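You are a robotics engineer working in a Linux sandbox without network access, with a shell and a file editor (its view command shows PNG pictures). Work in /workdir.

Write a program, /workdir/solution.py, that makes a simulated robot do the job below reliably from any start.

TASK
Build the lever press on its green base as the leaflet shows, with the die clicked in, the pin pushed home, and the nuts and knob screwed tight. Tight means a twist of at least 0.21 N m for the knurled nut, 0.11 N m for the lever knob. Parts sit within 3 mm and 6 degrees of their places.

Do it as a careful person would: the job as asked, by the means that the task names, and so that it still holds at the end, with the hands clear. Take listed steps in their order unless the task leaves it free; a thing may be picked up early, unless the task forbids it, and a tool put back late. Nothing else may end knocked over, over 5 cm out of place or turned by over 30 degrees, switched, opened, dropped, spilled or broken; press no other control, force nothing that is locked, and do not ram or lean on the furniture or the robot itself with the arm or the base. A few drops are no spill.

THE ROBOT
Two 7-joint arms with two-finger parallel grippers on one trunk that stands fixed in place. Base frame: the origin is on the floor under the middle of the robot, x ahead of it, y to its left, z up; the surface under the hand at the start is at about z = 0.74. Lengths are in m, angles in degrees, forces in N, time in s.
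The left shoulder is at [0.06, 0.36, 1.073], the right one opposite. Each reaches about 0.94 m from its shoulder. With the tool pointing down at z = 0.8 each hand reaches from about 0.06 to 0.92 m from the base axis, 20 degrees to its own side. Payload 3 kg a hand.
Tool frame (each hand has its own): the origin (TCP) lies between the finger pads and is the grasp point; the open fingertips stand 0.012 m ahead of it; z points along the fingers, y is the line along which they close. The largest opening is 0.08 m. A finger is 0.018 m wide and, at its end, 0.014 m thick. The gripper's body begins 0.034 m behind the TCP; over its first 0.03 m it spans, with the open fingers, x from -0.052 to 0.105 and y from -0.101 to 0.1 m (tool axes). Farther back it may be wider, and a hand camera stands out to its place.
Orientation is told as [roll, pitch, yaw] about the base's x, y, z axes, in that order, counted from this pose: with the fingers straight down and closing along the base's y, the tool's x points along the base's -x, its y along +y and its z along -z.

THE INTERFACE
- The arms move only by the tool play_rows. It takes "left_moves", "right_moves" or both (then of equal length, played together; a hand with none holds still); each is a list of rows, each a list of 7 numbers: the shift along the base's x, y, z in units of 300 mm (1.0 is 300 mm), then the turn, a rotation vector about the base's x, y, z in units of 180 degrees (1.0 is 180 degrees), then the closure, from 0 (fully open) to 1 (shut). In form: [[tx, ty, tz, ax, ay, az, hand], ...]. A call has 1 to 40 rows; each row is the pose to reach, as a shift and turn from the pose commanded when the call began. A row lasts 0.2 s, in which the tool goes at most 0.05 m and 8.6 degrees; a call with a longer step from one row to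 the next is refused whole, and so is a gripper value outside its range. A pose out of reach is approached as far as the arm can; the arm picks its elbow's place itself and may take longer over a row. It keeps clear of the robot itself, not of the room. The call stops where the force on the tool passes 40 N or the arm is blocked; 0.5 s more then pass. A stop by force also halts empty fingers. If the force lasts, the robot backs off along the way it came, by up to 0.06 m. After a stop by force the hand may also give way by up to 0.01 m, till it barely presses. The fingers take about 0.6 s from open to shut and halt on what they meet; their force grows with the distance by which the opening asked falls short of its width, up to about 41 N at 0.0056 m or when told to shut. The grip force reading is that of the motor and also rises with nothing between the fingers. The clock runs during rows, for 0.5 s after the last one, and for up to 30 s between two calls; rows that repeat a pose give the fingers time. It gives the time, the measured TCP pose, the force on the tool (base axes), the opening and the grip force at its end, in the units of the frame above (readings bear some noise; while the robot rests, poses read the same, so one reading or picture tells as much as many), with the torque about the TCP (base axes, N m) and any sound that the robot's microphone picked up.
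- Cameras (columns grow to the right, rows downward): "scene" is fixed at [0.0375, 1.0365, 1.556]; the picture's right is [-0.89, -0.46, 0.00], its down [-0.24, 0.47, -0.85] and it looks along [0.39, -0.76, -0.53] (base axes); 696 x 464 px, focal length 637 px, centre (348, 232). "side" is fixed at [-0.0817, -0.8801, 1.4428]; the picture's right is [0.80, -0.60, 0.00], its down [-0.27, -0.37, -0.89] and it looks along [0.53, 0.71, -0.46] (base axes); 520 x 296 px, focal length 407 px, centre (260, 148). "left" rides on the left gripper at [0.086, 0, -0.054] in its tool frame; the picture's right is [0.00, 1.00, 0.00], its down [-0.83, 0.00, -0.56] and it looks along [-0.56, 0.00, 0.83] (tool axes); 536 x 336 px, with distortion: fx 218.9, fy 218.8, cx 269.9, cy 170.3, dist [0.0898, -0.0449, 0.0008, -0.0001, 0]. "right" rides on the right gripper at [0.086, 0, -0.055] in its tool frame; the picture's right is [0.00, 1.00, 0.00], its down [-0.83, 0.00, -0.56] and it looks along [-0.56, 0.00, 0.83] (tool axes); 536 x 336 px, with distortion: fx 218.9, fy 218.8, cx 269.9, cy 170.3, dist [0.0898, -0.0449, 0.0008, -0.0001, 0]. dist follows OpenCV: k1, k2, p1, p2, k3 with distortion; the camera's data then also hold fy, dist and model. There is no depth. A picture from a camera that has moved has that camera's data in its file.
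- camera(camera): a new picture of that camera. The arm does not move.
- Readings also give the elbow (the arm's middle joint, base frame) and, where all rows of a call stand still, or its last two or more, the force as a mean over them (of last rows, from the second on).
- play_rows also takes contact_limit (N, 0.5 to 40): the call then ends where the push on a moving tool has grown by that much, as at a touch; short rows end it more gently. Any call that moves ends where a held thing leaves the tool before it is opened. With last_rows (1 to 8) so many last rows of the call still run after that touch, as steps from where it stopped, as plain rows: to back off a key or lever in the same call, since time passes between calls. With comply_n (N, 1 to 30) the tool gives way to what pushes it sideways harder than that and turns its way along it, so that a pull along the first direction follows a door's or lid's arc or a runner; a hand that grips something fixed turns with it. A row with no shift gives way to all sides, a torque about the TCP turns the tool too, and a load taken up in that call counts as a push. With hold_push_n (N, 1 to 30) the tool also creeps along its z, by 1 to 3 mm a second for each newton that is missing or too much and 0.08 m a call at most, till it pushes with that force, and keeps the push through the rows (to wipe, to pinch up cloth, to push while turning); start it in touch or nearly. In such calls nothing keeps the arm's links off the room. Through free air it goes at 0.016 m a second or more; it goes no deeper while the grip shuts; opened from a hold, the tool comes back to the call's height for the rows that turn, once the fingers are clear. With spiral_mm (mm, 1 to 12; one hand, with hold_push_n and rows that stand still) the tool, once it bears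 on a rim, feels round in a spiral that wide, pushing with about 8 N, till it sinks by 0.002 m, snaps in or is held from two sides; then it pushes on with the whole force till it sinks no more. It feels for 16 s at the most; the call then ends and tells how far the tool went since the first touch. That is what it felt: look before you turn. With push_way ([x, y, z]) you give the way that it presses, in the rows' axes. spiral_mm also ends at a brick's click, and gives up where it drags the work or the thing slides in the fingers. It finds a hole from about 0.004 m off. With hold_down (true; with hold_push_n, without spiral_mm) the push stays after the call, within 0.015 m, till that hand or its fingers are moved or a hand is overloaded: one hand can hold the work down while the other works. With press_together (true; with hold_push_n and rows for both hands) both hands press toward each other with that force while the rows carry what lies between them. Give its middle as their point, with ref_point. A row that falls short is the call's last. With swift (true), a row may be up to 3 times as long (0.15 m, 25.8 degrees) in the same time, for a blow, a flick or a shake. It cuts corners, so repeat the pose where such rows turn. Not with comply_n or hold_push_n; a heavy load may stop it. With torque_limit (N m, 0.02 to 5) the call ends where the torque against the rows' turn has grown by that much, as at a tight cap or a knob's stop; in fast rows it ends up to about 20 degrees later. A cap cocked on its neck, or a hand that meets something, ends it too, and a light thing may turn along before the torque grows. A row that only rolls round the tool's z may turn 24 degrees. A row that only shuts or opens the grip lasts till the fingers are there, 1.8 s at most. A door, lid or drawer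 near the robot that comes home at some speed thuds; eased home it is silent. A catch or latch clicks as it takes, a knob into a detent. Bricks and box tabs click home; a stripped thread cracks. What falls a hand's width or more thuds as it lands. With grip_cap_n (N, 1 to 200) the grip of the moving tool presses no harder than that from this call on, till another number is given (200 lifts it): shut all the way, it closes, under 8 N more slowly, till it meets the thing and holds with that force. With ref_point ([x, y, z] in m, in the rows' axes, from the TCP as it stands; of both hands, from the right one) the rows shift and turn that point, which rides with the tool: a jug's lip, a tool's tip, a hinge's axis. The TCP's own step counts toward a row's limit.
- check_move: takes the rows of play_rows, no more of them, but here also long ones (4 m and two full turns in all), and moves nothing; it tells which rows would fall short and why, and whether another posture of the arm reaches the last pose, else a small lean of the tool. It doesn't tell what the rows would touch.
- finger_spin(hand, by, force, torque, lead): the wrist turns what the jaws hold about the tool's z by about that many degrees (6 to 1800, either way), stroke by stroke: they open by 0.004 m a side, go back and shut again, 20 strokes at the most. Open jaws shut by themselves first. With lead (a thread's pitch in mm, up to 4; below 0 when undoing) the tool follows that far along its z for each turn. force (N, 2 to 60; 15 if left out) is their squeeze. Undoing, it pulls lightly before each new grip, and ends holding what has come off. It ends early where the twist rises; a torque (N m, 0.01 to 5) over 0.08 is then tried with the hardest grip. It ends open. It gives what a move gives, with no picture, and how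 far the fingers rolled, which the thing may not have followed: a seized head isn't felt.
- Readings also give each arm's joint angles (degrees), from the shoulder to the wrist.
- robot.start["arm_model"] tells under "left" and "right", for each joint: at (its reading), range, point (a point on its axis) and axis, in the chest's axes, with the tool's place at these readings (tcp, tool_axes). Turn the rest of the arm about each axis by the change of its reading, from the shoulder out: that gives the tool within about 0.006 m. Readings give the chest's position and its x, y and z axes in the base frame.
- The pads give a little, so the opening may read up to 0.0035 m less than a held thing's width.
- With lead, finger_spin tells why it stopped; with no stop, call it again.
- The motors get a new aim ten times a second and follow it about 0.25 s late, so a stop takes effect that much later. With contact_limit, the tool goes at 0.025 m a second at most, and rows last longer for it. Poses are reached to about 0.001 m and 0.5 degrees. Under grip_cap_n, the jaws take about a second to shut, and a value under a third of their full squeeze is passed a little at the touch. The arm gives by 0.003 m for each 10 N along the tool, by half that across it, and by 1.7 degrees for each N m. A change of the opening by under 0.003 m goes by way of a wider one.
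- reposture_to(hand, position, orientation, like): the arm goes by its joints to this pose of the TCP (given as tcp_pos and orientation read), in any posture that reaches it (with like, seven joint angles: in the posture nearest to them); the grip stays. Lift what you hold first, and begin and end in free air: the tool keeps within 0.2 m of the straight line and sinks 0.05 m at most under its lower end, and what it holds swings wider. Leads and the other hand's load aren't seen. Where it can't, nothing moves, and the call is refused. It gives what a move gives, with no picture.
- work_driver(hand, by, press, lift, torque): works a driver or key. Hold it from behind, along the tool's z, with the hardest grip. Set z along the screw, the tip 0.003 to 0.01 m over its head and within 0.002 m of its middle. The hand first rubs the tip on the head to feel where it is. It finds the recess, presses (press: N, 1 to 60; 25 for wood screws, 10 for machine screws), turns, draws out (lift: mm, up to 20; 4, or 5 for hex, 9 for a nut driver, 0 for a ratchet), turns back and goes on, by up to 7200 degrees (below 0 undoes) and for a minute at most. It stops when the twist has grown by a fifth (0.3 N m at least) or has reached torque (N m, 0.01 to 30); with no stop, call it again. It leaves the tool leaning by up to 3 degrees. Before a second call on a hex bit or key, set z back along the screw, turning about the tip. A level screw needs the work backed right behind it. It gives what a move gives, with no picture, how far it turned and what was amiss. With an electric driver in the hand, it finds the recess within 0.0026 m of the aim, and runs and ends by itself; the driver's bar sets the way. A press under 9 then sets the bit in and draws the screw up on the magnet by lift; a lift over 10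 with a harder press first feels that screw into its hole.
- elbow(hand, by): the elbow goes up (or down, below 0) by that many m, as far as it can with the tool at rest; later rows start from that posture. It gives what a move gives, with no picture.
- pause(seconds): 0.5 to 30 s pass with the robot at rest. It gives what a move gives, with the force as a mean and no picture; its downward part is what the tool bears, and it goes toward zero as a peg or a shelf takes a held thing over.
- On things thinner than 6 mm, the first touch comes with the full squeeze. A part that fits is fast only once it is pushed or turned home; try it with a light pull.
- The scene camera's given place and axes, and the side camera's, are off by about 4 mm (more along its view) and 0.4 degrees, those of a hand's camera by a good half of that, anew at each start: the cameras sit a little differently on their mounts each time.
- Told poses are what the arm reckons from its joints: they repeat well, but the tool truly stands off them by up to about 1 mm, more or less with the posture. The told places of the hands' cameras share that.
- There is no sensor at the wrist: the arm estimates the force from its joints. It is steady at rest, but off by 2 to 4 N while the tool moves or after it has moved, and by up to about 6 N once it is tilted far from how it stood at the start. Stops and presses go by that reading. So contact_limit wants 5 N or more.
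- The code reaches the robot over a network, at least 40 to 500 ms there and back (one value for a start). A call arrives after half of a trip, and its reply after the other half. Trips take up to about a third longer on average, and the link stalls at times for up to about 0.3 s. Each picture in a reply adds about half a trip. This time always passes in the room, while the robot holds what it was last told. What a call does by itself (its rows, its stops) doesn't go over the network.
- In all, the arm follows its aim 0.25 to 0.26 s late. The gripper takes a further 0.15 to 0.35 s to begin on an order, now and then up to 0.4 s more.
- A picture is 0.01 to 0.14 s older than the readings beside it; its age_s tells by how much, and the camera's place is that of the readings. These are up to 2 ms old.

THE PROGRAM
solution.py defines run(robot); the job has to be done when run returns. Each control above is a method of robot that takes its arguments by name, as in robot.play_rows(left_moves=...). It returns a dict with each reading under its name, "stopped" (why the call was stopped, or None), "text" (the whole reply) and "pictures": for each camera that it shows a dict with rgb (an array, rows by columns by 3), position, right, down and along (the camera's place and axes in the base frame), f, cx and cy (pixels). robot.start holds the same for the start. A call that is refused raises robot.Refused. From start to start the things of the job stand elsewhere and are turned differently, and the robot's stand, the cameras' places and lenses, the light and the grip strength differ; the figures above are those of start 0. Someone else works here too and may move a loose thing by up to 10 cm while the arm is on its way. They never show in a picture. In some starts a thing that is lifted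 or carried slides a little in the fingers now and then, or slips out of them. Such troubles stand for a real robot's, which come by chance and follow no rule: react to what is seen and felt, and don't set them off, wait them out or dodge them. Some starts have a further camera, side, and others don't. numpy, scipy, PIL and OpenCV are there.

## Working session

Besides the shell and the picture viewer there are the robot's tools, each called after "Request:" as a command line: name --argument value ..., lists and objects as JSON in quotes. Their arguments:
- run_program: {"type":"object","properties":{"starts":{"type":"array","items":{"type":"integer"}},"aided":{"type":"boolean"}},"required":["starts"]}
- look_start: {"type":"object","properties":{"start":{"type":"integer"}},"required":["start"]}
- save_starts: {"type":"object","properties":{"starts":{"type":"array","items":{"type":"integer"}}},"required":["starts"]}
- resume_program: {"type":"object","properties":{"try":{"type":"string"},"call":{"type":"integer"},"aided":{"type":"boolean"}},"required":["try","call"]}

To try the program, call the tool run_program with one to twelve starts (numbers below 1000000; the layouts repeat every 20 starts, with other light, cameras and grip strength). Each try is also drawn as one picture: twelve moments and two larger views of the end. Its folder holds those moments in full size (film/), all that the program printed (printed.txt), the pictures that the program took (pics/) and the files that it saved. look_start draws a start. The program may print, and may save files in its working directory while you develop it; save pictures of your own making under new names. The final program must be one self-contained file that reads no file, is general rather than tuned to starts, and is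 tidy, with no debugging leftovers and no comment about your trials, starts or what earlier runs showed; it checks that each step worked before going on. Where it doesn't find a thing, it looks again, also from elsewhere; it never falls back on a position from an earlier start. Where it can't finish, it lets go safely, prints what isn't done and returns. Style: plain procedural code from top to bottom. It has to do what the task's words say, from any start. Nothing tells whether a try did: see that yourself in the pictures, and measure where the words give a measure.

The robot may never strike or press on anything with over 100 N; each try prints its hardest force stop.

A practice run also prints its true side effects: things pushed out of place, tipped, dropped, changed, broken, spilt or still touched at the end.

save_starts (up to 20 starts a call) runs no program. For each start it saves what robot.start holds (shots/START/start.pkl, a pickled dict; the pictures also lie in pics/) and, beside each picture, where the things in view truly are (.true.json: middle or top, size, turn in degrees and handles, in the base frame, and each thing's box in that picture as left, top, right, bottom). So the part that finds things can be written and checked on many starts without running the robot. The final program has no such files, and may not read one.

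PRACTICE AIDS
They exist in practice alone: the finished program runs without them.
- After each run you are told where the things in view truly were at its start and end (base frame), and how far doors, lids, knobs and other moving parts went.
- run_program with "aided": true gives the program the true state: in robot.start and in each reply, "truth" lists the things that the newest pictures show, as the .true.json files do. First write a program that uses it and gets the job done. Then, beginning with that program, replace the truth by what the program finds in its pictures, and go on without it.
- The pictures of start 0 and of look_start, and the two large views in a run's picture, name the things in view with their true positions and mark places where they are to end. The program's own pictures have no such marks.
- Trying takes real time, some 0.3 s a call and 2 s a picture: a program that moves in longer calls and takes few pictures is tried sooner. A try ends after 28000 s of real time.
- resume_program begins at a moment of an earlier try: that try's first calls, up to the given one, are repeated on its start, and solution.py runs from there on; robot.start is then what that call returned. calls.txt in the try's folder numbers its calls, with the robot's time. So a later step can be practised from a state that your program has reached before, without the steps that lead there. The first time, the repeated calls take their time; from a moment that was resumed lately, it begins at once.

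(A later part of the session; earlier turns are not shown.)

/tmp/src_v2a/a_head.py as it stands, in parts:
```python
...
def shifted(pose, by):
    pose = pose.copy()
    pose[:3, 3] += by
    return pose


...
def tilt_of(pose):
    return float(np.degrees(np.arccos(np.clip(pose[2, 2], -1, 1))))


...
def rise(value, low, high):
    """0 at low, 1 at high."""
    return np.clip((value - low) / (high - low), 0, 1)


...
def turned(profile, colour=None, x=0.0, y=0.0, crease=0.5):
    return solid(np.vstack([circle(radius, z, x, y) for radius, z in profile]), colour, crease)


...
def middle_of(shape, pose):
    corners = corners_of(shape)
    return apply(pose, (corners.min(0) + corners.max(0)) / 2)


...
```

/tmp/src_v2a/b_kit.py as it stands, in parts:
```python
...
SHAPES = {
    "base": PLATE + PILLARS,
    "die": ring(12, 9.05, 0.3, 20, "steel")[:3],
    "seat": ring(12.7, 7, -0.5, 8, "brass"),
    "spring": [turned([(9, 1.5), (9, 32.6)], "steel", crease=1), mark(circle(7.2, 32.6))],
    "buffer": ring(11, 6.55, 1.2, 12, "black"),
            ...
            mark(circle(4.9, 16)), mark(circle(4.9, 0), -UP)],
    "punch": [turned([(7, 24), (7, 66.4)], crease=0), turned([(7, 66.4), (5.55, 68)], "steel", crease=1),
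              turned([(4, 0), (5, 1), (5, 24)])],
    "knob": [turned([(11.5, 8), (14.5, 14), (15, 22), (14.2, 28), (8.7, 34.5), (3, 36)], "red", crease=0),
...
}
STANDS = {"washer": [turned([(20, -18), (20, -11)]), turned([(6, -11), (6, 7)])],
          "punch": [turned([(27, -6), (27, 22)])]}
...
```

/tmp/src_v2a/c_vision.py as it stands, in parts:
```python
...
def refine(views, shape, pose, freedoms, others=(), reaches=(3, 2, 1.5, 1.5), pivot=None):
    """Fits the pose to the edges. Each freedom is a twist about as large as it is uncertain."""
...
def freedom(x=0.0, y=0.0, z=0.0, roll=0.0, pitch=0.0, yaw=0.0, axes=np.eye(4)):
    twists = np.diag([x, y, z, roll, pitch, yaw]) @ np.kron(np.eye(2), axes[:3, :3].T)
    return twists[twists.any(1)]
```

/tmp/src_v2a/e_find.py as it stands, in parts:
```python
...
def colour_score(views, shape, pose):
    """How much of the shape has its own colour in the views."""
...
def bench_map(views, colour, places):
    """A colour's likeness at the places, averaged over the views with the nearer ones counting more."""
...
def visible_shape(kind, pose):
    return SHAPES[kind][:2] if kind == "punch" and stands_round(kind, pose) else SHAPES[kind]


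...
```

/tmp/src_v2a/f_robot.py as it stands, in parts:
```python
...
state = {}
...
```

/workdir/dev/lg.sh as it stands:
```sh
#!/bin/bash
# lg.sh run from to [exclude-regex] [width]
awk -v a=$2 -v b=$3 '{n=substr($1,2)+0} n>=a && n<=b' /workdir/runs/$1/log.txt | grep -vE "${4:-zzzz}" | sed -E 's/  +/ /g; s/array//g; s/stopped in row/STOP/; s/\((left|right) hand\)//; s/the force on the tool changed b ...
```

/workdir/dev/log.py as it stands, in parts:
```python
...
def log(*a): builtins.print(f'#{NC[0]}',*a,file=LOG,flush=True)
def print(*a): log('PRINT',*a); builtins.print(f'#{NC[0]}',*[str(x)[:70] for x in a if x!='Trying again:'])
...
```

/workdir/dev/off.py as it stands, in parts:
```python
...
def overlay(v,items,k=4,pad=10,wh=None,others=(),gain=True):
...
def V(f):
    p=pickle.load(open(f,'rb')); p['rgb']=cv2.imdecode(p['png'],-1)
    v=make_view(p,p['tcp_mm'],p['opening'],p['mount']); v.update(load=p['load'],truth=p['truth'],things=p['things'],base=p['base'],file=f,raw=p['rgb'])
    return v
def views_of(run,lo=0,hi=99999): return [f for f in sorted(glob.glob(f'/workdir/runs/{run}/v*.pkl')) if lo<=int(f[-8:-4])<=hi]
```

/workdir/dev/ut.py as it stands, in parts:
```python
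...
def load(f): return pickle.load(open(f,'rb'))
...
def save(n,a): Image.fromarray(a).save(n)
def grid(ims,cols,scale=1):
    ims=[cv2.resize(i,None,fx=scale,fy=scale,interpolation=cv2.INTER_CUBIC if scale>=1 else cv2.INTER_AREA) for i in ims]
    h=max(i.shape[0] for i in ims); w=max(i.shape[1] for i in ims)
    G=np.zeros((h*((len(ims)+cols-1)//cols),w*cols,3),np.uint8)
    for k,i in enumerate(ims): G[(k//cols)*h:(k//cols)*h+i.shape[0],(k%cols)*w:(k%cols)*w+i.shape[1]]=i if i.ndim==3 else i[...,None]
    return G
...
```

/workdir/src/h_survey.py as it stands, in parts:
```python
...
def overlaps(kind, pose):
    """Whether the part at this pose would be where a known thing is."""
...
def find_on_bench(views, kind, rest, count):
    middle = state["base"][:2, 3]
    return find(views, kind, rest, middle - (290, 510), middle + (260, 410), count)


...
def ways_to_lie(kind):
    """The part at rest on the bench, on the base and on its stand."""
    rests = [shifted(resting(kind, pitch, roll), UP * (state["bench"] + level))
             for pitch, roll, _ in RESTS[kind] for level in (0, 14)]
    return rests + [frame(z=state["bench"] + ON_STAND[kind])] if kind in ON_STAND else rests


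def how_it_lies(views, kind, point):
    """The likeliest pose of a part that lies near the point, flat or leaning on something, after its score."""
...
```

```bash
cd /workdir && dev/lg.sh 021_start54 74 460 '\{\} t.*so far: [0-9]+, the hardest at [0-9]+ N \[' 280 | sed -E 's/stops so far: [0-9]+, the hardest at [0-9]+ N//; s/np.float64//g' | head -90
```

```text
#76 spot 25 s [('bar', -150, 221, 0, -100), ('buffer', -6, 144, 0, 0), ('buffer', -108, -65, 0, 0), ('washer', -139, -219, 18, 0), ('nut', 86, -31, 0, 0), ('nut', -206, -145, 0, 0), ('washer', -137, -169, 18, 0), ('die', -112, 341, 0, 0), ('knob', 150, -320, 0, 0), ('seat', 54, 3
#76 base [495.1 -9.8 739.8] 0.09 leaflet [183 -3.7 0 0.6 0 ]
#77 PLAN die left final cost 6.0 pick [-112.4 340.8 21 -34 180 ] put [0 0 29 -57.9 180 ] gripcost 0.0 1.2 s [23 -17 -12 159 1 57 11.]
#81 PRINT Trying again: the die is not where it was seen
#82 play l 2 {'cl': 20} t 145.4 [-112.2 340.1 87.9] [0.1, 0.1, -33.8] F [0.5, -0.6, -1.4] Mz -0.05 w 36.7 0.1
#93 CHECK die None home 0.07 [-0.1 0.1 0.1 0 0 0 ] raised 0.09 [-0.9 0 5.2] [[-209.0, 340.0, 10.0, 127.0, 0]]
#117 LIES die 4 views at [-209.6 339.8 9.9] score 0.93 (([-209.7, 339.5, 10.3]), ([-0., 180.]), 2) [[-209.0, 340.0, 10.0, 127.0, 0]] 5 s
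#118 PLAN die left RELAY cost 40.3 pick [-209.7 339.5 15.6 -44 132 ] put [-9.6 207.7 49.9 -60 138 ] gripcost 0.0 34.8 s [6 -10 4 169 -12 19 71.]
#124 play l 2 {'cl': 8} t 245.9 [-209.2 340 16.3] [-0.2, 48.1, -44.0] F [0.5, -1.6, 2.4] Mz 0.07 w 37.1 0.1
#126 took [-12.7 0 11.4 0 -0.1 0 ] w 23.0 scores [(0.84), (0.92), (0.93)] [[-209.0, 340.0, 10.0, 127.0, 0]]
#127 play l 2 {'cl': 15} t 249.8 [-209.3 339.8 32.1] [-0.2, 48.1, -44.1] F [0.2, -2.3, 0.6] Mz 0.04 w 23.0 22.9
#128 held die [0 0 0 0 0.] near [-0.1 0 0.1 0 ] scores 0.84 0.84 w 23.0 (([0.1, 0.2, -0.3]), 0)
#128 way 23 z [29, 30, 31, 32, 37, 40, 47, 64] 0.3 s
#131 held die [0 0 0 0 0.] near [0 0 0 0.] scores 0.64 0.64 w 23.0 (([0.1, 0.2, -0.3]), 90)
#132 play l 14 {'cl': 6} t 262.4 [-17.7 222.5 48.7] [-0.3, -42.0, -59.6] F [0.8, 1.7, 0.4] Mz -0.04 w 23.0 23.2
#140 REPOSTURE left [-128.7, 24.1, 111.0, 126.7, -25.0, 64.3, -24.8] -> [-25.2, -7.7, 1.6, 127.8, 0.4, 59.8, -43.8] None
#161 LIES die 4 views at [1.3 180.4 9.9] score 0.92 (([1.1, 180.6, 10.4]), ([-0.1, 180 ]), 2) [[1.0, 181.0, 10.0, 128.0, 0]] 7 s
#162 PLAN die left RELAY cost 42.5 pick [1.1 180.6 15.6 75.9 132 ] put [-9.6 207.7 49.9 -60 138 ] gripcost 0.0 37.8 s [-20 13 43 142 -29 30 97.]
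#167 play l 2 {'cl': 8} t 354.3 [1.5 180.8 16 ] [0.7, 48.1, 76.3] F [0.4, 2.0, 1.6] Mz -0.02 w 37.4 0.0
#169 took [-11.8 0 10.9 0 -0.1 0 ] w 23.4 scores [(0.88), (0.93), (0.94)] [[1.0, 181.0, 10.0, 128.0, 0]]
#170 play l 2 {'cl': 15} t 358.2 [0.8 180.9 31.1] [0.7, 48.1, 76.3] F [0.1, 0.9, -0.3] Mz -0.04 w 23.4 22.9
#171 held die [0 0 0 0 0.] near [-0.1 0 0 0 ] scores 0.83 0.83 w 23.4 (([-0.6, -0.2, 0.3]), 0)
#171 way 35 z [28, 29, 30, 31, 33, 34, 35, 39, 40, 45, 51, 64] 0.3 s
#174 held die [0 0 0 0 0.] near [0 0 0 0.] scores 0.68 0.68 w 23.4 (([-0.4, -0.2, -0.2]), 90)
#175 play l 14 {'cl': 6} t 372.9 [-18.1 221.3 48.3] [-0.2, -41.9, -59.7] F [1.1, 2.3, -0.9] Mz -0.28 w 23.4 23.2
#183 REPOSTURE left [-116.2, 43.4, 105.7, 124.5, -43.2, 75.0, -11.5] -> [-23.2, -7.7, -0.3, 127.7, -0.1, 59.9, -43.7] None
#204 LIES die 4 views at [-15.4 216.9 12 ] score 0.88 (([-15.2, 216.8, 12.2]), ([-60.2, 90 ]), 1) [[-15.0, 217.0, 12.0, 30.0, 90]] 6 s
#205 PLAN die left final cost 24.8 pick [-9.8 207.4 15.9 -60.2 138 ] put [0 0 60.4 2.1 132 ] gripcost 0.0 24.4 s [-32 8 51 148 -26 27 92.]
#211 play l 2 {'cl': 8} t 467.5 [-10.3 207.6 16.1] [-0.3, 42.0, -61.0] F [-0.1, -1.4, 1.6] Mz 0.03 w 36.7 0.1
#213 took [-2.7 0 2.6 0 -0.1 0 ] w 23.0 scores [(0.8), (0.87), (0.87)] [[-16.0, 216.0, 12.0, 30.0, 90]]
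#214 play l 2 {'cl': 15} t 471.3 [-10.5 207.2 32 ] [-0.3, 42.1, -61.1] F [0.4, -1.5, -0.9] Mz 0.04 w 23.0 22.9
#215 held die [0 0 0 0 0.] near [-0.1 0 0.1 0 ] scores 0.83 0.83 w 23.0 (([-0.3, -0.7, -0.2]), 90)
#215 way 28 z [30, 31, 32, 33, 34, 35, 36, 37, 48, 101, 103, 105, 140] 0.3 s
#216 play l 20 {} t 474.8 [44.7 266.9 33.1] [0.0, 21.3, -46.1] F [0.6, -1.5, 0.0] Mz 0.01 w 0.0 17.9 STOP 8 : the held thing left the tool; the commanded pose is now the measured o [-24.9, 39.2, 39.7, 121.1, -44.3, 56.6, 0.3]
#216 PRINT Trying again: the die slipped out of the fingers
#218 play l 2 {'cl': 20} t 479.3 [54.9 255 71.2] [0.0, 21.3, -46.2] F [-0.4, -1.9, -0.1] Mz -0.07 w 8.2 0.0
#230 CHECK die None home 0.05 [-0.1 0 0 0 0 0 ] raised 0.09 [-1 0 4.9] [[9.0, 277.0, 12.0, -102.0, 90]]
#254 LIES die 4 views at [8.2 277.2 12 ] score 0.91 (([8.5, 277.4, 12.2]), ([-11.2, 90 ]), 1) [[9.0, 277.0, 12.0, -102.0, 90]] 10 s
#255 PLAN die left RELAY cost 25.5 pick [19.1 275.3 13 -11.2 180 ] put [-5.7 211.7 13 -30 180 ] gripcost 0.0 31.0 s [-17 6 29 148 -18 25 78.]
#260 play l 2 {'cl': 8} t 580.7 [19.5 275.2 12.9] [0.0, 0.0, -12.0] F [1.1, 0.5, -0.6] Mz 0.05 w 37.1 0.0
#262 took [0.4 0 0.4 0 0 0 ] w 23.0 scores [(0.88), (0.91), (0.93)] [[9.0, 278.0, 12.0, -101.0, 90]]
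#263 play l 2 {'cl': 15} t 584.5 [19.8 275.3 29 ] [0.0, 0.0, -12.0] F [1.9, 0.2, -0.9] Mz -0.1 w 23.0 22.6
#264 held die [0 0 0 0 0.] near [0 0 0 -0.] scores 0.79 0.79 w 23.0 (([-0.1, 0.2, 0.4]), 90)
#264 way 5 z [24, 27, 29] 0.3 s
#266 held die [0 0 0 0 0.] near [0 0 0 0.] scores 0.77 0.76 w 23.0 (([0.2, -0.2, 0.3]), 90)
#267 play l 14 {'cl': 6} t 592.4 [-5.4 211.6 12.6] [0.2, 0.1, -30.0] F [0.8, 1.2, 1.8] Mz -0.04 w 23.0 23.0 STOP 14 : touch
#271 PLAN die right final cost 25.4 pick [-5.7 211.7 16.1 150 156 ] put [0 0 66.2 -177.9 114 ] gripcost 0.0 42.6 s [9 -9 -32 128 -5 60 -39.]
#277 play r 2 {'cl': 8} t 642.6 [-7.1 215 15.9] [-0.1, -24.2, 150.4] F [-1.1, -0.3, 1.9] Mz -0.06 w 37.4 0.0
#279 took [1.9 0 3.1 0 -0.2 0 ] w 23.0 scores [(0.59), (0.54), (0.48)] [[-14.0, 219.0, 13.0, -119.0, 90]]
#280 play r 2 {'cl': 15} t 646.5 [-7.2 214.6 32.5] [0.0, -23.8, 150.7] F [-0.1, -0.2, -0.4] Mz -0.08 w 23.0 23.0
#281 held die [0 0 0 0 0.] near [0 0 -0.1 0 ] scores 0.58 0.57 w 23.0 (([1.9, -0.3, -1.2]), 90)
#281 way 26 z [32, 33, 34, 35, 36, 37, 39, 108, 111, 114, 117, 139, 141] 0.3 s
#283 play r 16 {} t 656.5 [-2.9 2 53.7] [-5.2, 63.8, 177.6] F [-0.5, -4.4, -0.8] Mz 0.3 w 23.0 23.1  STOP 16 : the force on the tool passed its limit at 42 N (the readings are fro [121.3, 88.7, -65.3, 139.1, -8.4, -23.8, -69.5]
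#283 PRINT Trying again: the right hand was stopped
#284 play r 2 {'cl': 15} t 658.2 [-2.1 2.2 70.1] [-4.3, 64.3, 178.1] F [2.8, -2.8, -0.3] Mz 0.01 w 23.0 22.9 
#285 SLID die [1.1 0.4 0.2 1.9 0.6] near [0.7 0 -0.4 0 ] scores 0.62 0.58 w 23.0 (([-0.1, 0.8, -1.4]), 178)
#285 way 26 z [34, 35, 36, 37, 42, 109, 112, 115, 116, 139] 0.3 s
#288 held die [1.1 0.4 0.2 1.9 0.6] near [-0.3 -0.1 -0.6 0 ] scores 0.71 0.68 w 22.6 (([-0.5, 0 , -1.1]), 88)
#289 play r 16 {'cl': 6} t 672.8 [-8.2 214.9 18.8] [0.0, -25.2, 151.0] F [-0.3, 0.2, 1.1] Mz -0.21 w 22.6 22.7 
#292 play r 2 {'cl': 20} t 678.9 [23.5 196.3 95.2] [0.4, -25.2, 150.4] F [-1.1, 0.0, -0.7] Mz -0.22 w 29.6 0.1 
#294 PLAN die right final cost 25.3 pick [-7 214.2 16.1 150.6 156 ] put [0 0 66.2 -177.9 114 ] gripcost 0.0 41.3 s [40 42 6 76 21 72 -114.]
#299 play r 2 {'cl': 8} t 719.6 [-9.6 215.3 16.3] [0.1, -23.8, 150.5] F [0.2, -0.3, 1.6] Mz -0.24 w 36.7 0.0 
#301 took [1.2 0 4.2 0 -0.2 0 ] w 22.6 scores [(0.6), (0.55), (0.51)] [[-18.0, 220.0, 12.0, -119.0, 90]]
#302 play r 2 {'cl': 15} t 723.5 [-9.4 215 32.1] [0.1, -23.8, 150.5] F [-0.8, -0.4, -1.9] Mz -0.33 w 22.6 23.3 
#303 held die [0 0 0 0 0.] near [0 0 -0.1 0 ] scores 0.6 0.53 w 22.6 (([1.2, 0.1, -1 ]), 90)
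#303 way 26 z [32, 33, 34, 35, 36, 37, 38, 39, 108, 111, 114, 117, 140, 141] 0.3 s
#305 play r 16 {} t 733.7 [-2.8 0.3 51.8] [-4.5, 63.3, 178.1] F [1.0, -2.9, 3.8] Mz -0.09 w 22.6 22.8  STOP 16 : the force on the tool passed its limit at 41 N (the readings are fro [122.0, 90.8, -67.6, 138.6, -17.1, -24.3, -60.7]
#305 PRINT Trying again: the right hand was stopped
#306 play r 2 {'cl': 15} t 735.4 [-2.6 -0.1 68 ] [-4.0, 63.7, 178.5] F [1.4, -3.1, -0.8] Mz -0.04 w 22.6 23.3 
#307 held die [0 0 0 0 0.] near [0.7 -0.1 -0.4 0 ] scores 0.65 0.61 w 22.6 (([0.6, 0.6, -0.6]), 177)
#307 way 26 z [30, 33, 34, 35, 36, 37, 38, 39, 109, 112, 114, 116, 140, 141] 0.3 s
#310 held die [0 0 0 0 0.] near [0.1 0.1 0.1 0 ] scores 0.58 0.55 w 22.6 (([1 , -0.2, -1.1]), 90)
#311 play r 14 {'cl': 6} t 749.5 [-9 214.7 16.3] [0.3, -23.6, 150.6] F [-1.1, 0.0, 3.5] Mz -0.11 w 22.6 23.4 
#314 play r 2 {'cl': 20} t 755.6 [20.2 197.9 93.4] [0.3, -23.6, 150.6] F [-1.3, 0.5, 0.2] Mz -0.35 w 29.6 0.0 
#316 PLAN die right final cost 25.2 pick [-10.1 215.2 16.1 150.5 156 ] put [0 0 66.2 -177.9 114 ] gripcost 0.0 40.1 s [38 41 9 78 18 69 -113.]
#321 play r 2 {'cl': 8} t 796.2 [-8.8 214.9 16.4] [0.0, -24.0, 150.5] F [0.3, -0.5, 2.4] Mz -0.04 w 36.7 0.1 
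#323 took [1.4 0 4.1 0 0 0 ] w 22.6 scores [(0.58), (0.54), (0.51)] [[-18.0, 220.0, 12.0, -120.0, 90]]
#324 play r 2 {'cl': 15} t 800.0 [-9.4 214.4 32.7] [0.0, -24.0, 150.6] F [-0.3, 0.8, -1.1] Mz -0.1 w 22.6 23.3 
#325 held die [0 0 0 0 0.] near [0 0 -0.1 0 ] scores 0.57 0.55 w 22.6 (([1 , -0.4, -0.2]), 90)
#325 way 26 z [32, 33, 34, 35, 36, 37, 38, 39, 108, 111, 113, 116, 140, 141] 0.4 s
#329 play r 2 {} t 813.9 [-2.1 -0.6 52 ] [-2.5, 64.5, 179.4] F [3.2, -1.8, 6.9] Mz -0.15 w 22.6 22.9  STOP 2 : the force on the tool passed its limit at 40 N (the readings are from [123.1, 92.7, -68.6, 138.1, -20.9, -22.9, -56.4]
#329 PRINT Trying again: the right hand was stopped
#330 play r 2 {'cl': 15} t 815.5 [-1.7 -1.3 68.2] [-2.4, 64.7, 179.5] F [2.5, -3.1, -0.1] Mz -0.1 w 22.6 23.0 
#331 SLID die [-2 0 2.1 0.8 -0.3] near [0.8 -0.2 -0.4 0 ] scores 0.59 0.58 w 22.6 (([2 , 0.2, -2.8]), 178)
#331 way 21 z [33, 35, 36, 38, 39, 40, 41, 64, 65, 122, 145, 146] 0.2 s
#332 play r 20 {} t 818.8 [-18.9 67.3 145.3] [-2.0, 51.6, 175.1] F [2.0, -2.8, 0.0] Mz 0.12 w 0.0 17.9  STOP 8 : the held thing left the tool; the commanded pose is now the measured [117.5, 50.5, -70.2, 133.1, -39.3, 1.3, -69.6]
#332 PRINT Trying again: the die slipped out of the fingers
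#334 play r 2 {'cl': 20} t 823.0 [-51.3 68.1 169.7] [-2.1, 51.7, 175.0] F [3.0, -1.7, 0.1] Mz -0.07 w 8.2 0.1 
#338 REPOSTURE right [115.3, 10.1, -140.5, 127.8, 7.5, 60.2, -49.4] -> [-21.3, -7.7, -2.1, 127.6, -0.4, 60.2, -43.1] None
#348 CHECK die None home 0.06 [0.1 0.1 0.1 0 0 0 ] raised 0.19 [-1 -0.1 5.7] [[-141.0, 23.0, 10.0, 128.0, 0]]
```

```bash
cd /workdir
grep -h "SLID" runs/02[01]_start*/log.txt | sed -E 's/  +/ /g; s/array//g' | cut -c1-200; grep -l SLID runs/02[01]_start*/log.txt; dev/lg.sh 021_start57 186 200; dev/lg.sh 021_start29 140 160
```

```text
#149 SLID spring [ 5.3 -0.1 11.7 -4.5 -0.3] near [ 0.1 -0.1 14.1 -0. ] scores 0.6 0.58 w 16.4 (([-3.9, -0.5, 4.1]), 0)
#246 SLID bar [ 0. -0.1 4.7 -0. -0.2] near [ 0. -0.1 4.7 -0. ] scores 0.61 0.6 w 31.8 (([0.2, 0. , 0.5]), 0)
#169 SLID spring [-0. 0.1 14.4 0. 0.2] near [-0. 0.1 14.4 0. ] scores 0.58 0.47 w 17.2 (([ 1.2, -0. , 1.7]), 0)
#193 SLID bar [-0. 0. 2.9 0. 0.2] near [-0. 0. 2.9 0. ] scores 0.78 0.78 w 32.0 (([-0.2, 0.4, -0.1]), 1)
#285 SLID die [1.1 0.4 0.2 1.9 0.6] near [ 0.7 -0. -0.4 0. ] scores 0.62 0.58 w 23.0 (([-0.1, 0.8, -1.4]), 178)
#331 SLID die [-2. -0. 2.1 0.8 -0.3] near [ 0.8 -0.2 -0.4 -0. ] scores 0.59 0.58 w 22.6 (([ 2. , 0.2, -2.8]), 178)
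#456 SLID die [-1.2 0.1 1.3 0. 0.2] near [-1.2 0.1 1.3 0. ] scores 0.74 0.71 w 23.0 (([ 0.5, 0.3, -1.8]), 93)
#169 SLID seat [ 0. 0. 2.3 0. -0.2] near [0. 0. 2.3 0. ] scores 0.63 0.63 w 23.8 (([ 1. , 0.6, -0.2]), 1)
#188 SLID spring [ 2.2 -0.1 12.1 2.2 -0.4] near [ 0. -0. 13.4 -0. ] scores 0.66 0.59 w 16.8 (([-2.9, 0.2, 3.5]), 0)
#194 SLID spring [ 1.8 -0.2 12.4 5. -0.2] near [ 0. -0.3 0.4 0. ] scores 0.64 0.64 w 16.8 (([-3.2, 0.2, 2.9]), 1)
#632 SLID lever [ 0. 0.1 2.5 0. -0. ] near [0. 0.1 2.5 0. ] scores 0.75 0.75 w 11.7 (([ 0.9, 0.4, -0.2]), 1)
runs/021_start29/log.txt
runs/021_start38/log.txt
runs/021_start54/log.txt
runs/021_start57/log.txt
#186 took [0.2 0 0 0 0 0 ] w 17.5 scores [np.float64(0.69), np.float64(0.7), np.float64(0.73)] [[-247.0, -83.0, 17.0, 41.0, 0], [-189.0, 229.0, 17.0, 114.0, 0]]
#187 play r 2 {'cl': 15} t 306.2 [-246.9 -83 41.8] [-0.1, 0.0, 68.0] F [-0.3, 0.0, 0.6] Mz -0.09 w 16.8 39.8
#188 SLID spring [2.2 -0.1 12.1 2.2 -0.4] near [0 0 13.4 0 ] scores 0.66 0.59 w 16.8 (([-2.9, 0.2, 3.5]), 0)
#188 way 17 z [49, 63, 67, 86, 87, 157, 158] 0.3 s
#190 held spring [2.2 -0.1 12.1 2.2 -0.4] near [0 0 0 0.] scores 0.82 0.82 w 16.8 (([-2.7, 0.5, 3 ]), 2)
#191 lineup [-0.1 -0.1 -0.2 0 0 0 ] 0.89
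#192 play r 20 {'cl': 6} t 318.8 [0.5 50.3 124.7] [0.2, -2.2, 62.0] F [0.7, 1.6, 0.8] Mz -0.02 w 16.8 39.7 STOP 20 : touch
#193 play r 20 {'cl': 8} t 320.3 [0.8 50.4 124.4] [0.2, -2.2, 62.0] F [1.7, 1.1, 2.2] Mz -0.03 w 16.8 40.3 STOP 5 : touch
#194 SLID spring [1.8 -0.2 12.4 5 -0.2] near [0 -0.3 0.4 0 ] scores 0.64 0.64 w 16.8 (([-3.2, 0.2, 2.9]), 1)
#195 play r 2 {'cl': 10} t 322.0 [0.7 48.5 127 ] [-0.1, -5.1, 62.0] F [0.4, 1.3, 0.3] Mz -0.16 w 16.8 39.9
#196 play r 20 {'cl': 10} t 323.9 [0.3 48.9 123.9] [-0.1, -5.1, 62.1] F [1.3, 3.4, 3.3] Mz -0.12 w 16.8 40.1 STOP 6 : touch
#197 held spring [1.8 -0.2 12.4 5 -0.2] near [0 0 0.4 0 ] scores 0.74 0.72 w 16.8 (([-1.9, -0.4, 2.4]), 1)
#198 play r 2 {'hold_push_n': 8, 'spiral_mm': 3} t 328.3 [0.2 48.2 75.6] [-0.1, -5.1, 62.0] F [0.4, 0.6, 1.5] Mz -0.06 w 16.8 40.0 stops so far: 1, the hardest at 40 N STOP 2 : the force on the tool passed its limit at 40 N (the r
#199 play r 2 {} t 329.9 [0.2 48.1 75.7] [-0.1, -5.1, 62.1] F [0.2, 1.2, 1.7] Mz -0.04 w 23.8 0.0 stops so far: 1, the hardest at 40 N [14.1, 38.9, 31.5, 112.3, -33.4, 32.7, 5.0]
#200 play r 5 {} t 331.5 [-1.8 44 120.2] [-0.1, -5.1, 62.1] F [0.6, 1.5, 0.9] Mz -0.07 w 23.8 0.1 stops so far: 1, the hardest at 40 N [11.0, 33.3, 35.2, 114.5, -29.4, 36.0, 2.4]
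#140 PLAN spring left final cost 4.8 pick [-191 171.1 26 -46 180 ] put [0 48 79 -51.9 180 ] gripcost 0.0 1.2 s [4 -8 -26 128 -5 60 -40.]
#145 play l 2 {'cl': 8} t 233.7 [-190 170.7 25.6] [0.0, -0.3, -46.1] F [0.3, 0.0, -0.3] Mz 0.23 w 31.5 0.1
#147 took [-0.2 0 -0.5 0 0.3 0 ] w 17.1 scores [np.float64(0.67), np.float64(0.7), np.float64(0.7)] [[-90.0, 13.0, 17.0, 4.0, 0], [-191.0, 171.0, 17.0, -81.0, 0]]
#148 play l 2 {'cl': 15} t 236.8 [-190.2 170.5 41.7] [0.0, -0.3, -46.1] F [0.5, 1.1, -0.4] Mz -0.07 w 16.4 36.9
#149 SLID spring [5.3 -0.1 11.7 -4.5 -0.3] near [0.1 -0.1 14.1 0 ] scores 0.6 0.58 w 16.4 (([-3.9, -0.5, 4.1]), 0)
#149 PRINT Trying again: the spring sits askew in the fingers
#150 play l 2 {'cl': 15} t 238.9 [-190.1 170.5 58.1] [0.0, -0.3, -46.1] F [0.2, 0.2, -1.0] Mz -0.11 w 16.4 36.5
#151 held spring [5.3 -0.1 11.7 -4.5 -0.3] near [0 0 0 0.] scores 0.82 0.82 w 16.4 (([-4.5, 0.1, 4.5]), 0)
#151 way 2 z [58] 0.2 s
#153 held spring [5.3 -0.1 11.7 -4.5 -0.3] near [0 0 0 0.] scores 0.82 0.82 w 16.4 (([-4 , 0 , 3.6]), 4)
#154 play l 18 {'cl': 6} t 245.0 [-185.9 166.6 41.9] [0.1, 4.0, -46.1] F [0.5, -0.1, -0.1] Mz 0.11 w 16.4 37.1 STOP 13 : touch
#157 play l 2 {'cl': 20} t 250.4 [-181.9 162.1 126.4] [0.1, 4.0, -46.1] F [-0.1, 0.1, -0.9] Mz -0.03 w 23.4 0.1
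```

```bash
cd /workdir && cp -r src /tmp/src_v2b && python - <<'E'
import re
def sub(f,a,b,n=1):
    s=open(f).read(); assert s.count(a)>=1,(f,a); open(f,'w').write(s.replace(a,b) if n==0 else s.replace(a,b,n))
sub('src/b_kit.py','''    "punch": [turned([(7, 24), (7, 66.4)], crease=0), turned([(7, 66.4), (5.55, 68)], "steel", crease=1),
              turned([(4, 0), (5, 1), (5, 24)])],''','''    "punch": [turned([(7, 24), (7, 66.4)], "steel", crease=0), turned([(7, 66.4), (5.55, 68)], "steel", crease=1),
              turned([(4, 0), (5, 1), (5, 24)], "steel")],''')
sub('src/b_kit.py','''STANDS = {''','''# Upright, the punch has its tip out of sight and its shaft mirrors the wood.
UPRIGHT_PUNCH = [dict(SHAPES["punch"][0], colour=None), SHAPES["punch"][1]]
STANDS = {''')
sub('src/e_find.py','''return SHAPES[kind][:2] if kind == "punch"''','''return UPRIGHT_PUNCH if kind == "punch"''')
E
cat > /tmp/t2.py <<'E'
exec(open('/workdir/dev/off.py').read())
def prep(run,lo,hi):
    views=[V(f) for f in views_of(run,lo,hi)]
    s=pickle.load(open([f for f in sorted(glob.glob(f'runs/{run}/s0*.pkl')) if int(os.path.basename(f)[1:5])<=lo][-1],'rb')); state.update(s); state['things']=views[0]['things']
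    return views
for run,lo,hi,kind in (('021_start45',209,221,'spring'),('021_start44',273,285,'punch')):
    views=prep(run,lo,hi); B=state['base'][:3,3]; t=time.time()
    found = [(score / (1 + 1.5 * overlaps(kind, pose)), score, middle_of(SHAPES[kind], pose)-B,tilt_of(pose)) for rest in ways_to_lie(kind) for score, pose in find_on_bench(views, kind, rest, 10)]
    print(run,len(views),time.time()-t)
    for f in sorted(found,key=first,reverse=True)[:8]: print('  %.2f %.2f'%f[:2],f[2].round(),round(f[3]))
    save(f'v/a{run[-2:]}.png',grid([np.ascontiguousarray(v['raw'][::-1,::-1]) for v in views],2))
views=prep('021_start44',358,370); sc,p=how_it_lies(views,'punch',state['base'][:3,3]+(-112,-87,7)); print(sc,middle_of(SHAPES['punch'],p)-state['base'][:3,3],p[:3,2])
save('v/b.png',grid([overlay(v,[(SHAPES['punch'],p)],k=3,wh=(110,90)) for v in views],4))
for lo,hi,pt in ((106,117,(-209,340,10)),(149,161,(1,181,10))):
    views=prep('021_start54',lo,hi); B=state['base'][:3,3]
    for rest in ways_to_lie('die')[::4]:
        pose=shifted(rest,(B+pt)*[1,1,0]); print(len(views),tilt_of(pose),refine(views,SHAPES['die'],pose,freedom(1,1,.3))[1])
E
python /tmp/t2.py
```

```text
021_start45 4 4.515904664993286
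  0.53 0.53 [  89. -220.   23.] 90
  0.42 0.42 [-210. -175.    9.] 90
  0.42 0.42 [  88. -220.   23.] 90
  0.41 0.41 [-198. -146.   31.] 0
  0.35 0.35 [ 113. -102.   23.] 90
  0.28 0.71 [-232.  181.   17.] 0
  0.25 0.25 [109. -79.  31.] 0
  0.25 0.25 [  90. -138.   23.] 90
021_start44 4 5.910331726074219
  0.65 0.65 [-38.   0.  21.] 90
  0.64 0.64 [-106.  -97.    7.] 90
  0.52 0.52 [187. 165.   7.] 90
  0.52 0.52 [171. 155.  21.] 90
  0.45 0.45 [ 163. -184.   21.] 90
  0.36 0.36 [175. 381.   7.] 90
  0.36 0.36 [ 64. 381.   7.] 90
  0.33 0.33 [168.  59.  21.] 90
0.6383498928723796 [-106.13  -96.7     7.34] [-0.59 -0.81  0.  ]
4 0.0 0.8415155981744638
4 180.0 0.9266810808607768
5 0.0 0.8610058334929497
5 180.0 0.9231737515866559
```

View /workdir/v/a45.png

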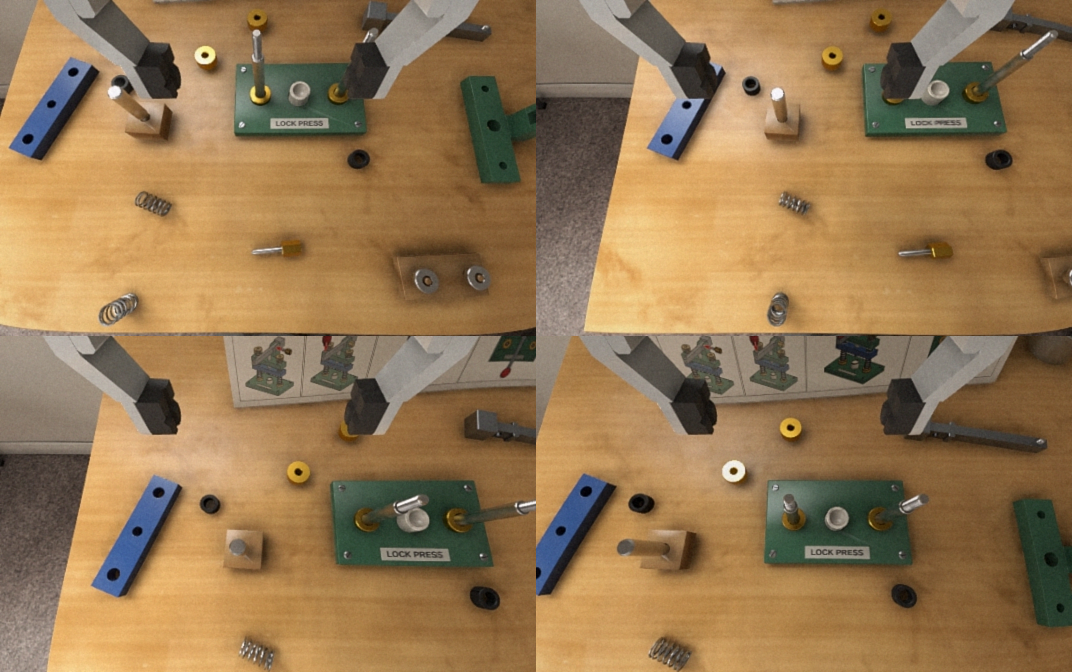

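View /workdir/v/b.png

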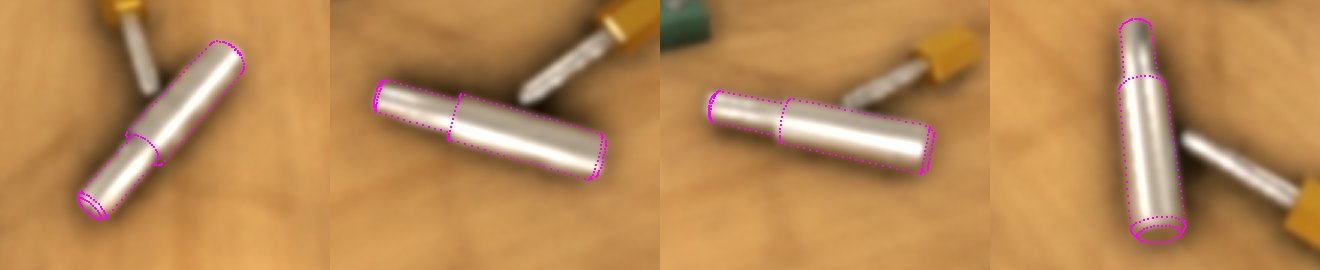

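```bash
cd /workdir && cat >> dev/off.py <<'E'
def prep(run,lo,hi):
    views=[V(f) for f in views_of(run,lo,hi)]
    s=pickle.load(open([f for f in sorted(glob.glob(f'/workdir/runs/{run}/s[0-9]*.pkl')) if int(os.path.basename(f)[1:5])<=lo][-1],'rb')); state.update(s); state['things']=views[0]['things']
    state['stands']=[(STANDS['punch' if len(a)==1 else 'washer'],b) for a,b in state['stands']]
    return views
E
cat > /tmp/t2.py <<'E'
exec(open('/workdir/dev/off.py').read())
ims=[]
for run,lo,hi,kind in (('021_start45',209,221,'spring'),('021_start44',273,285,'punch')):
    views=prep(run,lo,hi); B=state['base'][:3,3]
    xs,ys=np.arange(-290,260,2.),np.arange(-510,410,2.)
    places=B+np.stack(np.meshgrid(xs,ys,10.),-1)[:,:,0]
    for v in views:
        g=np.log(v['tones'][...,0]+8); d=np.abs(g-cv2.GaussianBlur(g,(0,0),2.)); v['wire']=rise(cv2.GaussianBlur(d,(0,0),1.5),0.03,0.1)
    for c in ('steel','black','wire'):
        m=bench_map(views,c,places); ims.append(np.ascontiguousarray(np.dstack([m.T[::-1,::-1]*255]*3).astype(np.uint8)))
save('v/a.png',grid(ims,3))
E
python /tmp/t2.py
```

```text
(no output)
```

View /workdir/v/a.png

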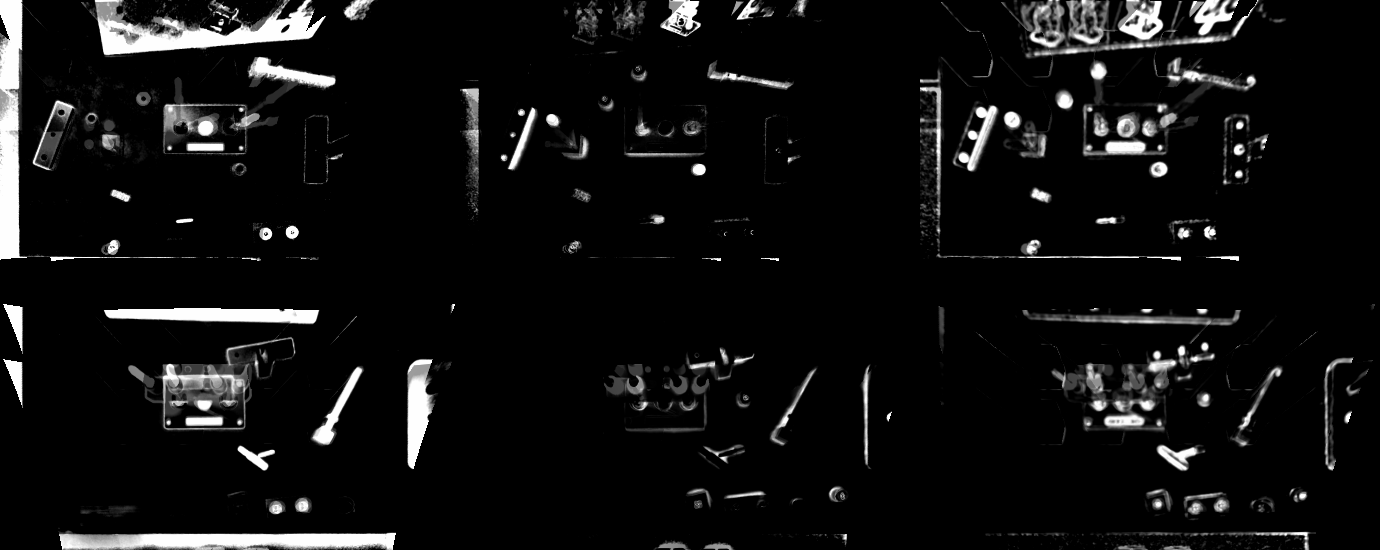

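```bash
cd /workdir && cat > /tmp/t2.py <<'E'
exec(open('/workdir/dev/off.py').read())
views=prep('021_start45',209,221); B=state['base'][:3,3]; kind='spring'
rest=ways_to_lie(kind)[2]
for s,p in find_on_bench(views,kind,rest,30): print('%.2f'%s,(middle_of(SHAPES[kind],p)-B).round(),'%.2f'%colour_score(views,SHAPES[kind],p),end=' | ')
E
python /tmp/t2.py
```

```text
0.55 [  95. -236.    9.] 0.83 | 0.31 [ 7. -3.  9.] 0.90 | 0.34 [ 131. -117.    9.] 0.79 | 0.55 [  95. -236.    9.] 0.83 | 0.37 [ 101. -205.    9.] 0.86 | 0.42 [-210. -175.    9.] 0.59 | 0.38 [ 110. -157.    9.] 0.85 | 0.41 [-38. -19.   9.] 0.73 | 0.49 [-39.  20.   9.] 0.63 | 0.36 [ 102. -201.    9.] 0.87 | 0.55 [-132.  169.    9.] 0.68 | 0.39 [-234.  185.    9.] 0.63 | 0.24 [194. -58.   9.] 0.60 | 0.06 [190. -64.   9.] 0.77 | 0.31 [-202. -108.    9.] 0.16 | 0.22 [ 239. -299.    9.] 0.60 | 0.34 [ 116. -132.    9.] 0.83 | 0.23 [-243.  384.    9.] 0.99 | 0.29 [179. -25.   9.] 0.93 | 0.36 [-38. -12.   9.] 0.72 | 0.31 [174. 190.   9.] 0.96 | 0.44 [ 38. 290.   9.] 0.49 | 0.17 [206. 382.   9.] 0.99 | 0.19 [196. -76.   9.] 0.73 | 0.37 [189.  16.   9.] 0.99 | 0.23 [181. -27.   9.] 0.94 | 0.29 [ 130. -117.    9.] 0.81 | 0.23 [189. 382.   9.] 0.99 | 0.22 [ 248. -304.    9.] 0.84 | 0.24 [169.  82.   9.] 0.90 | 
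```

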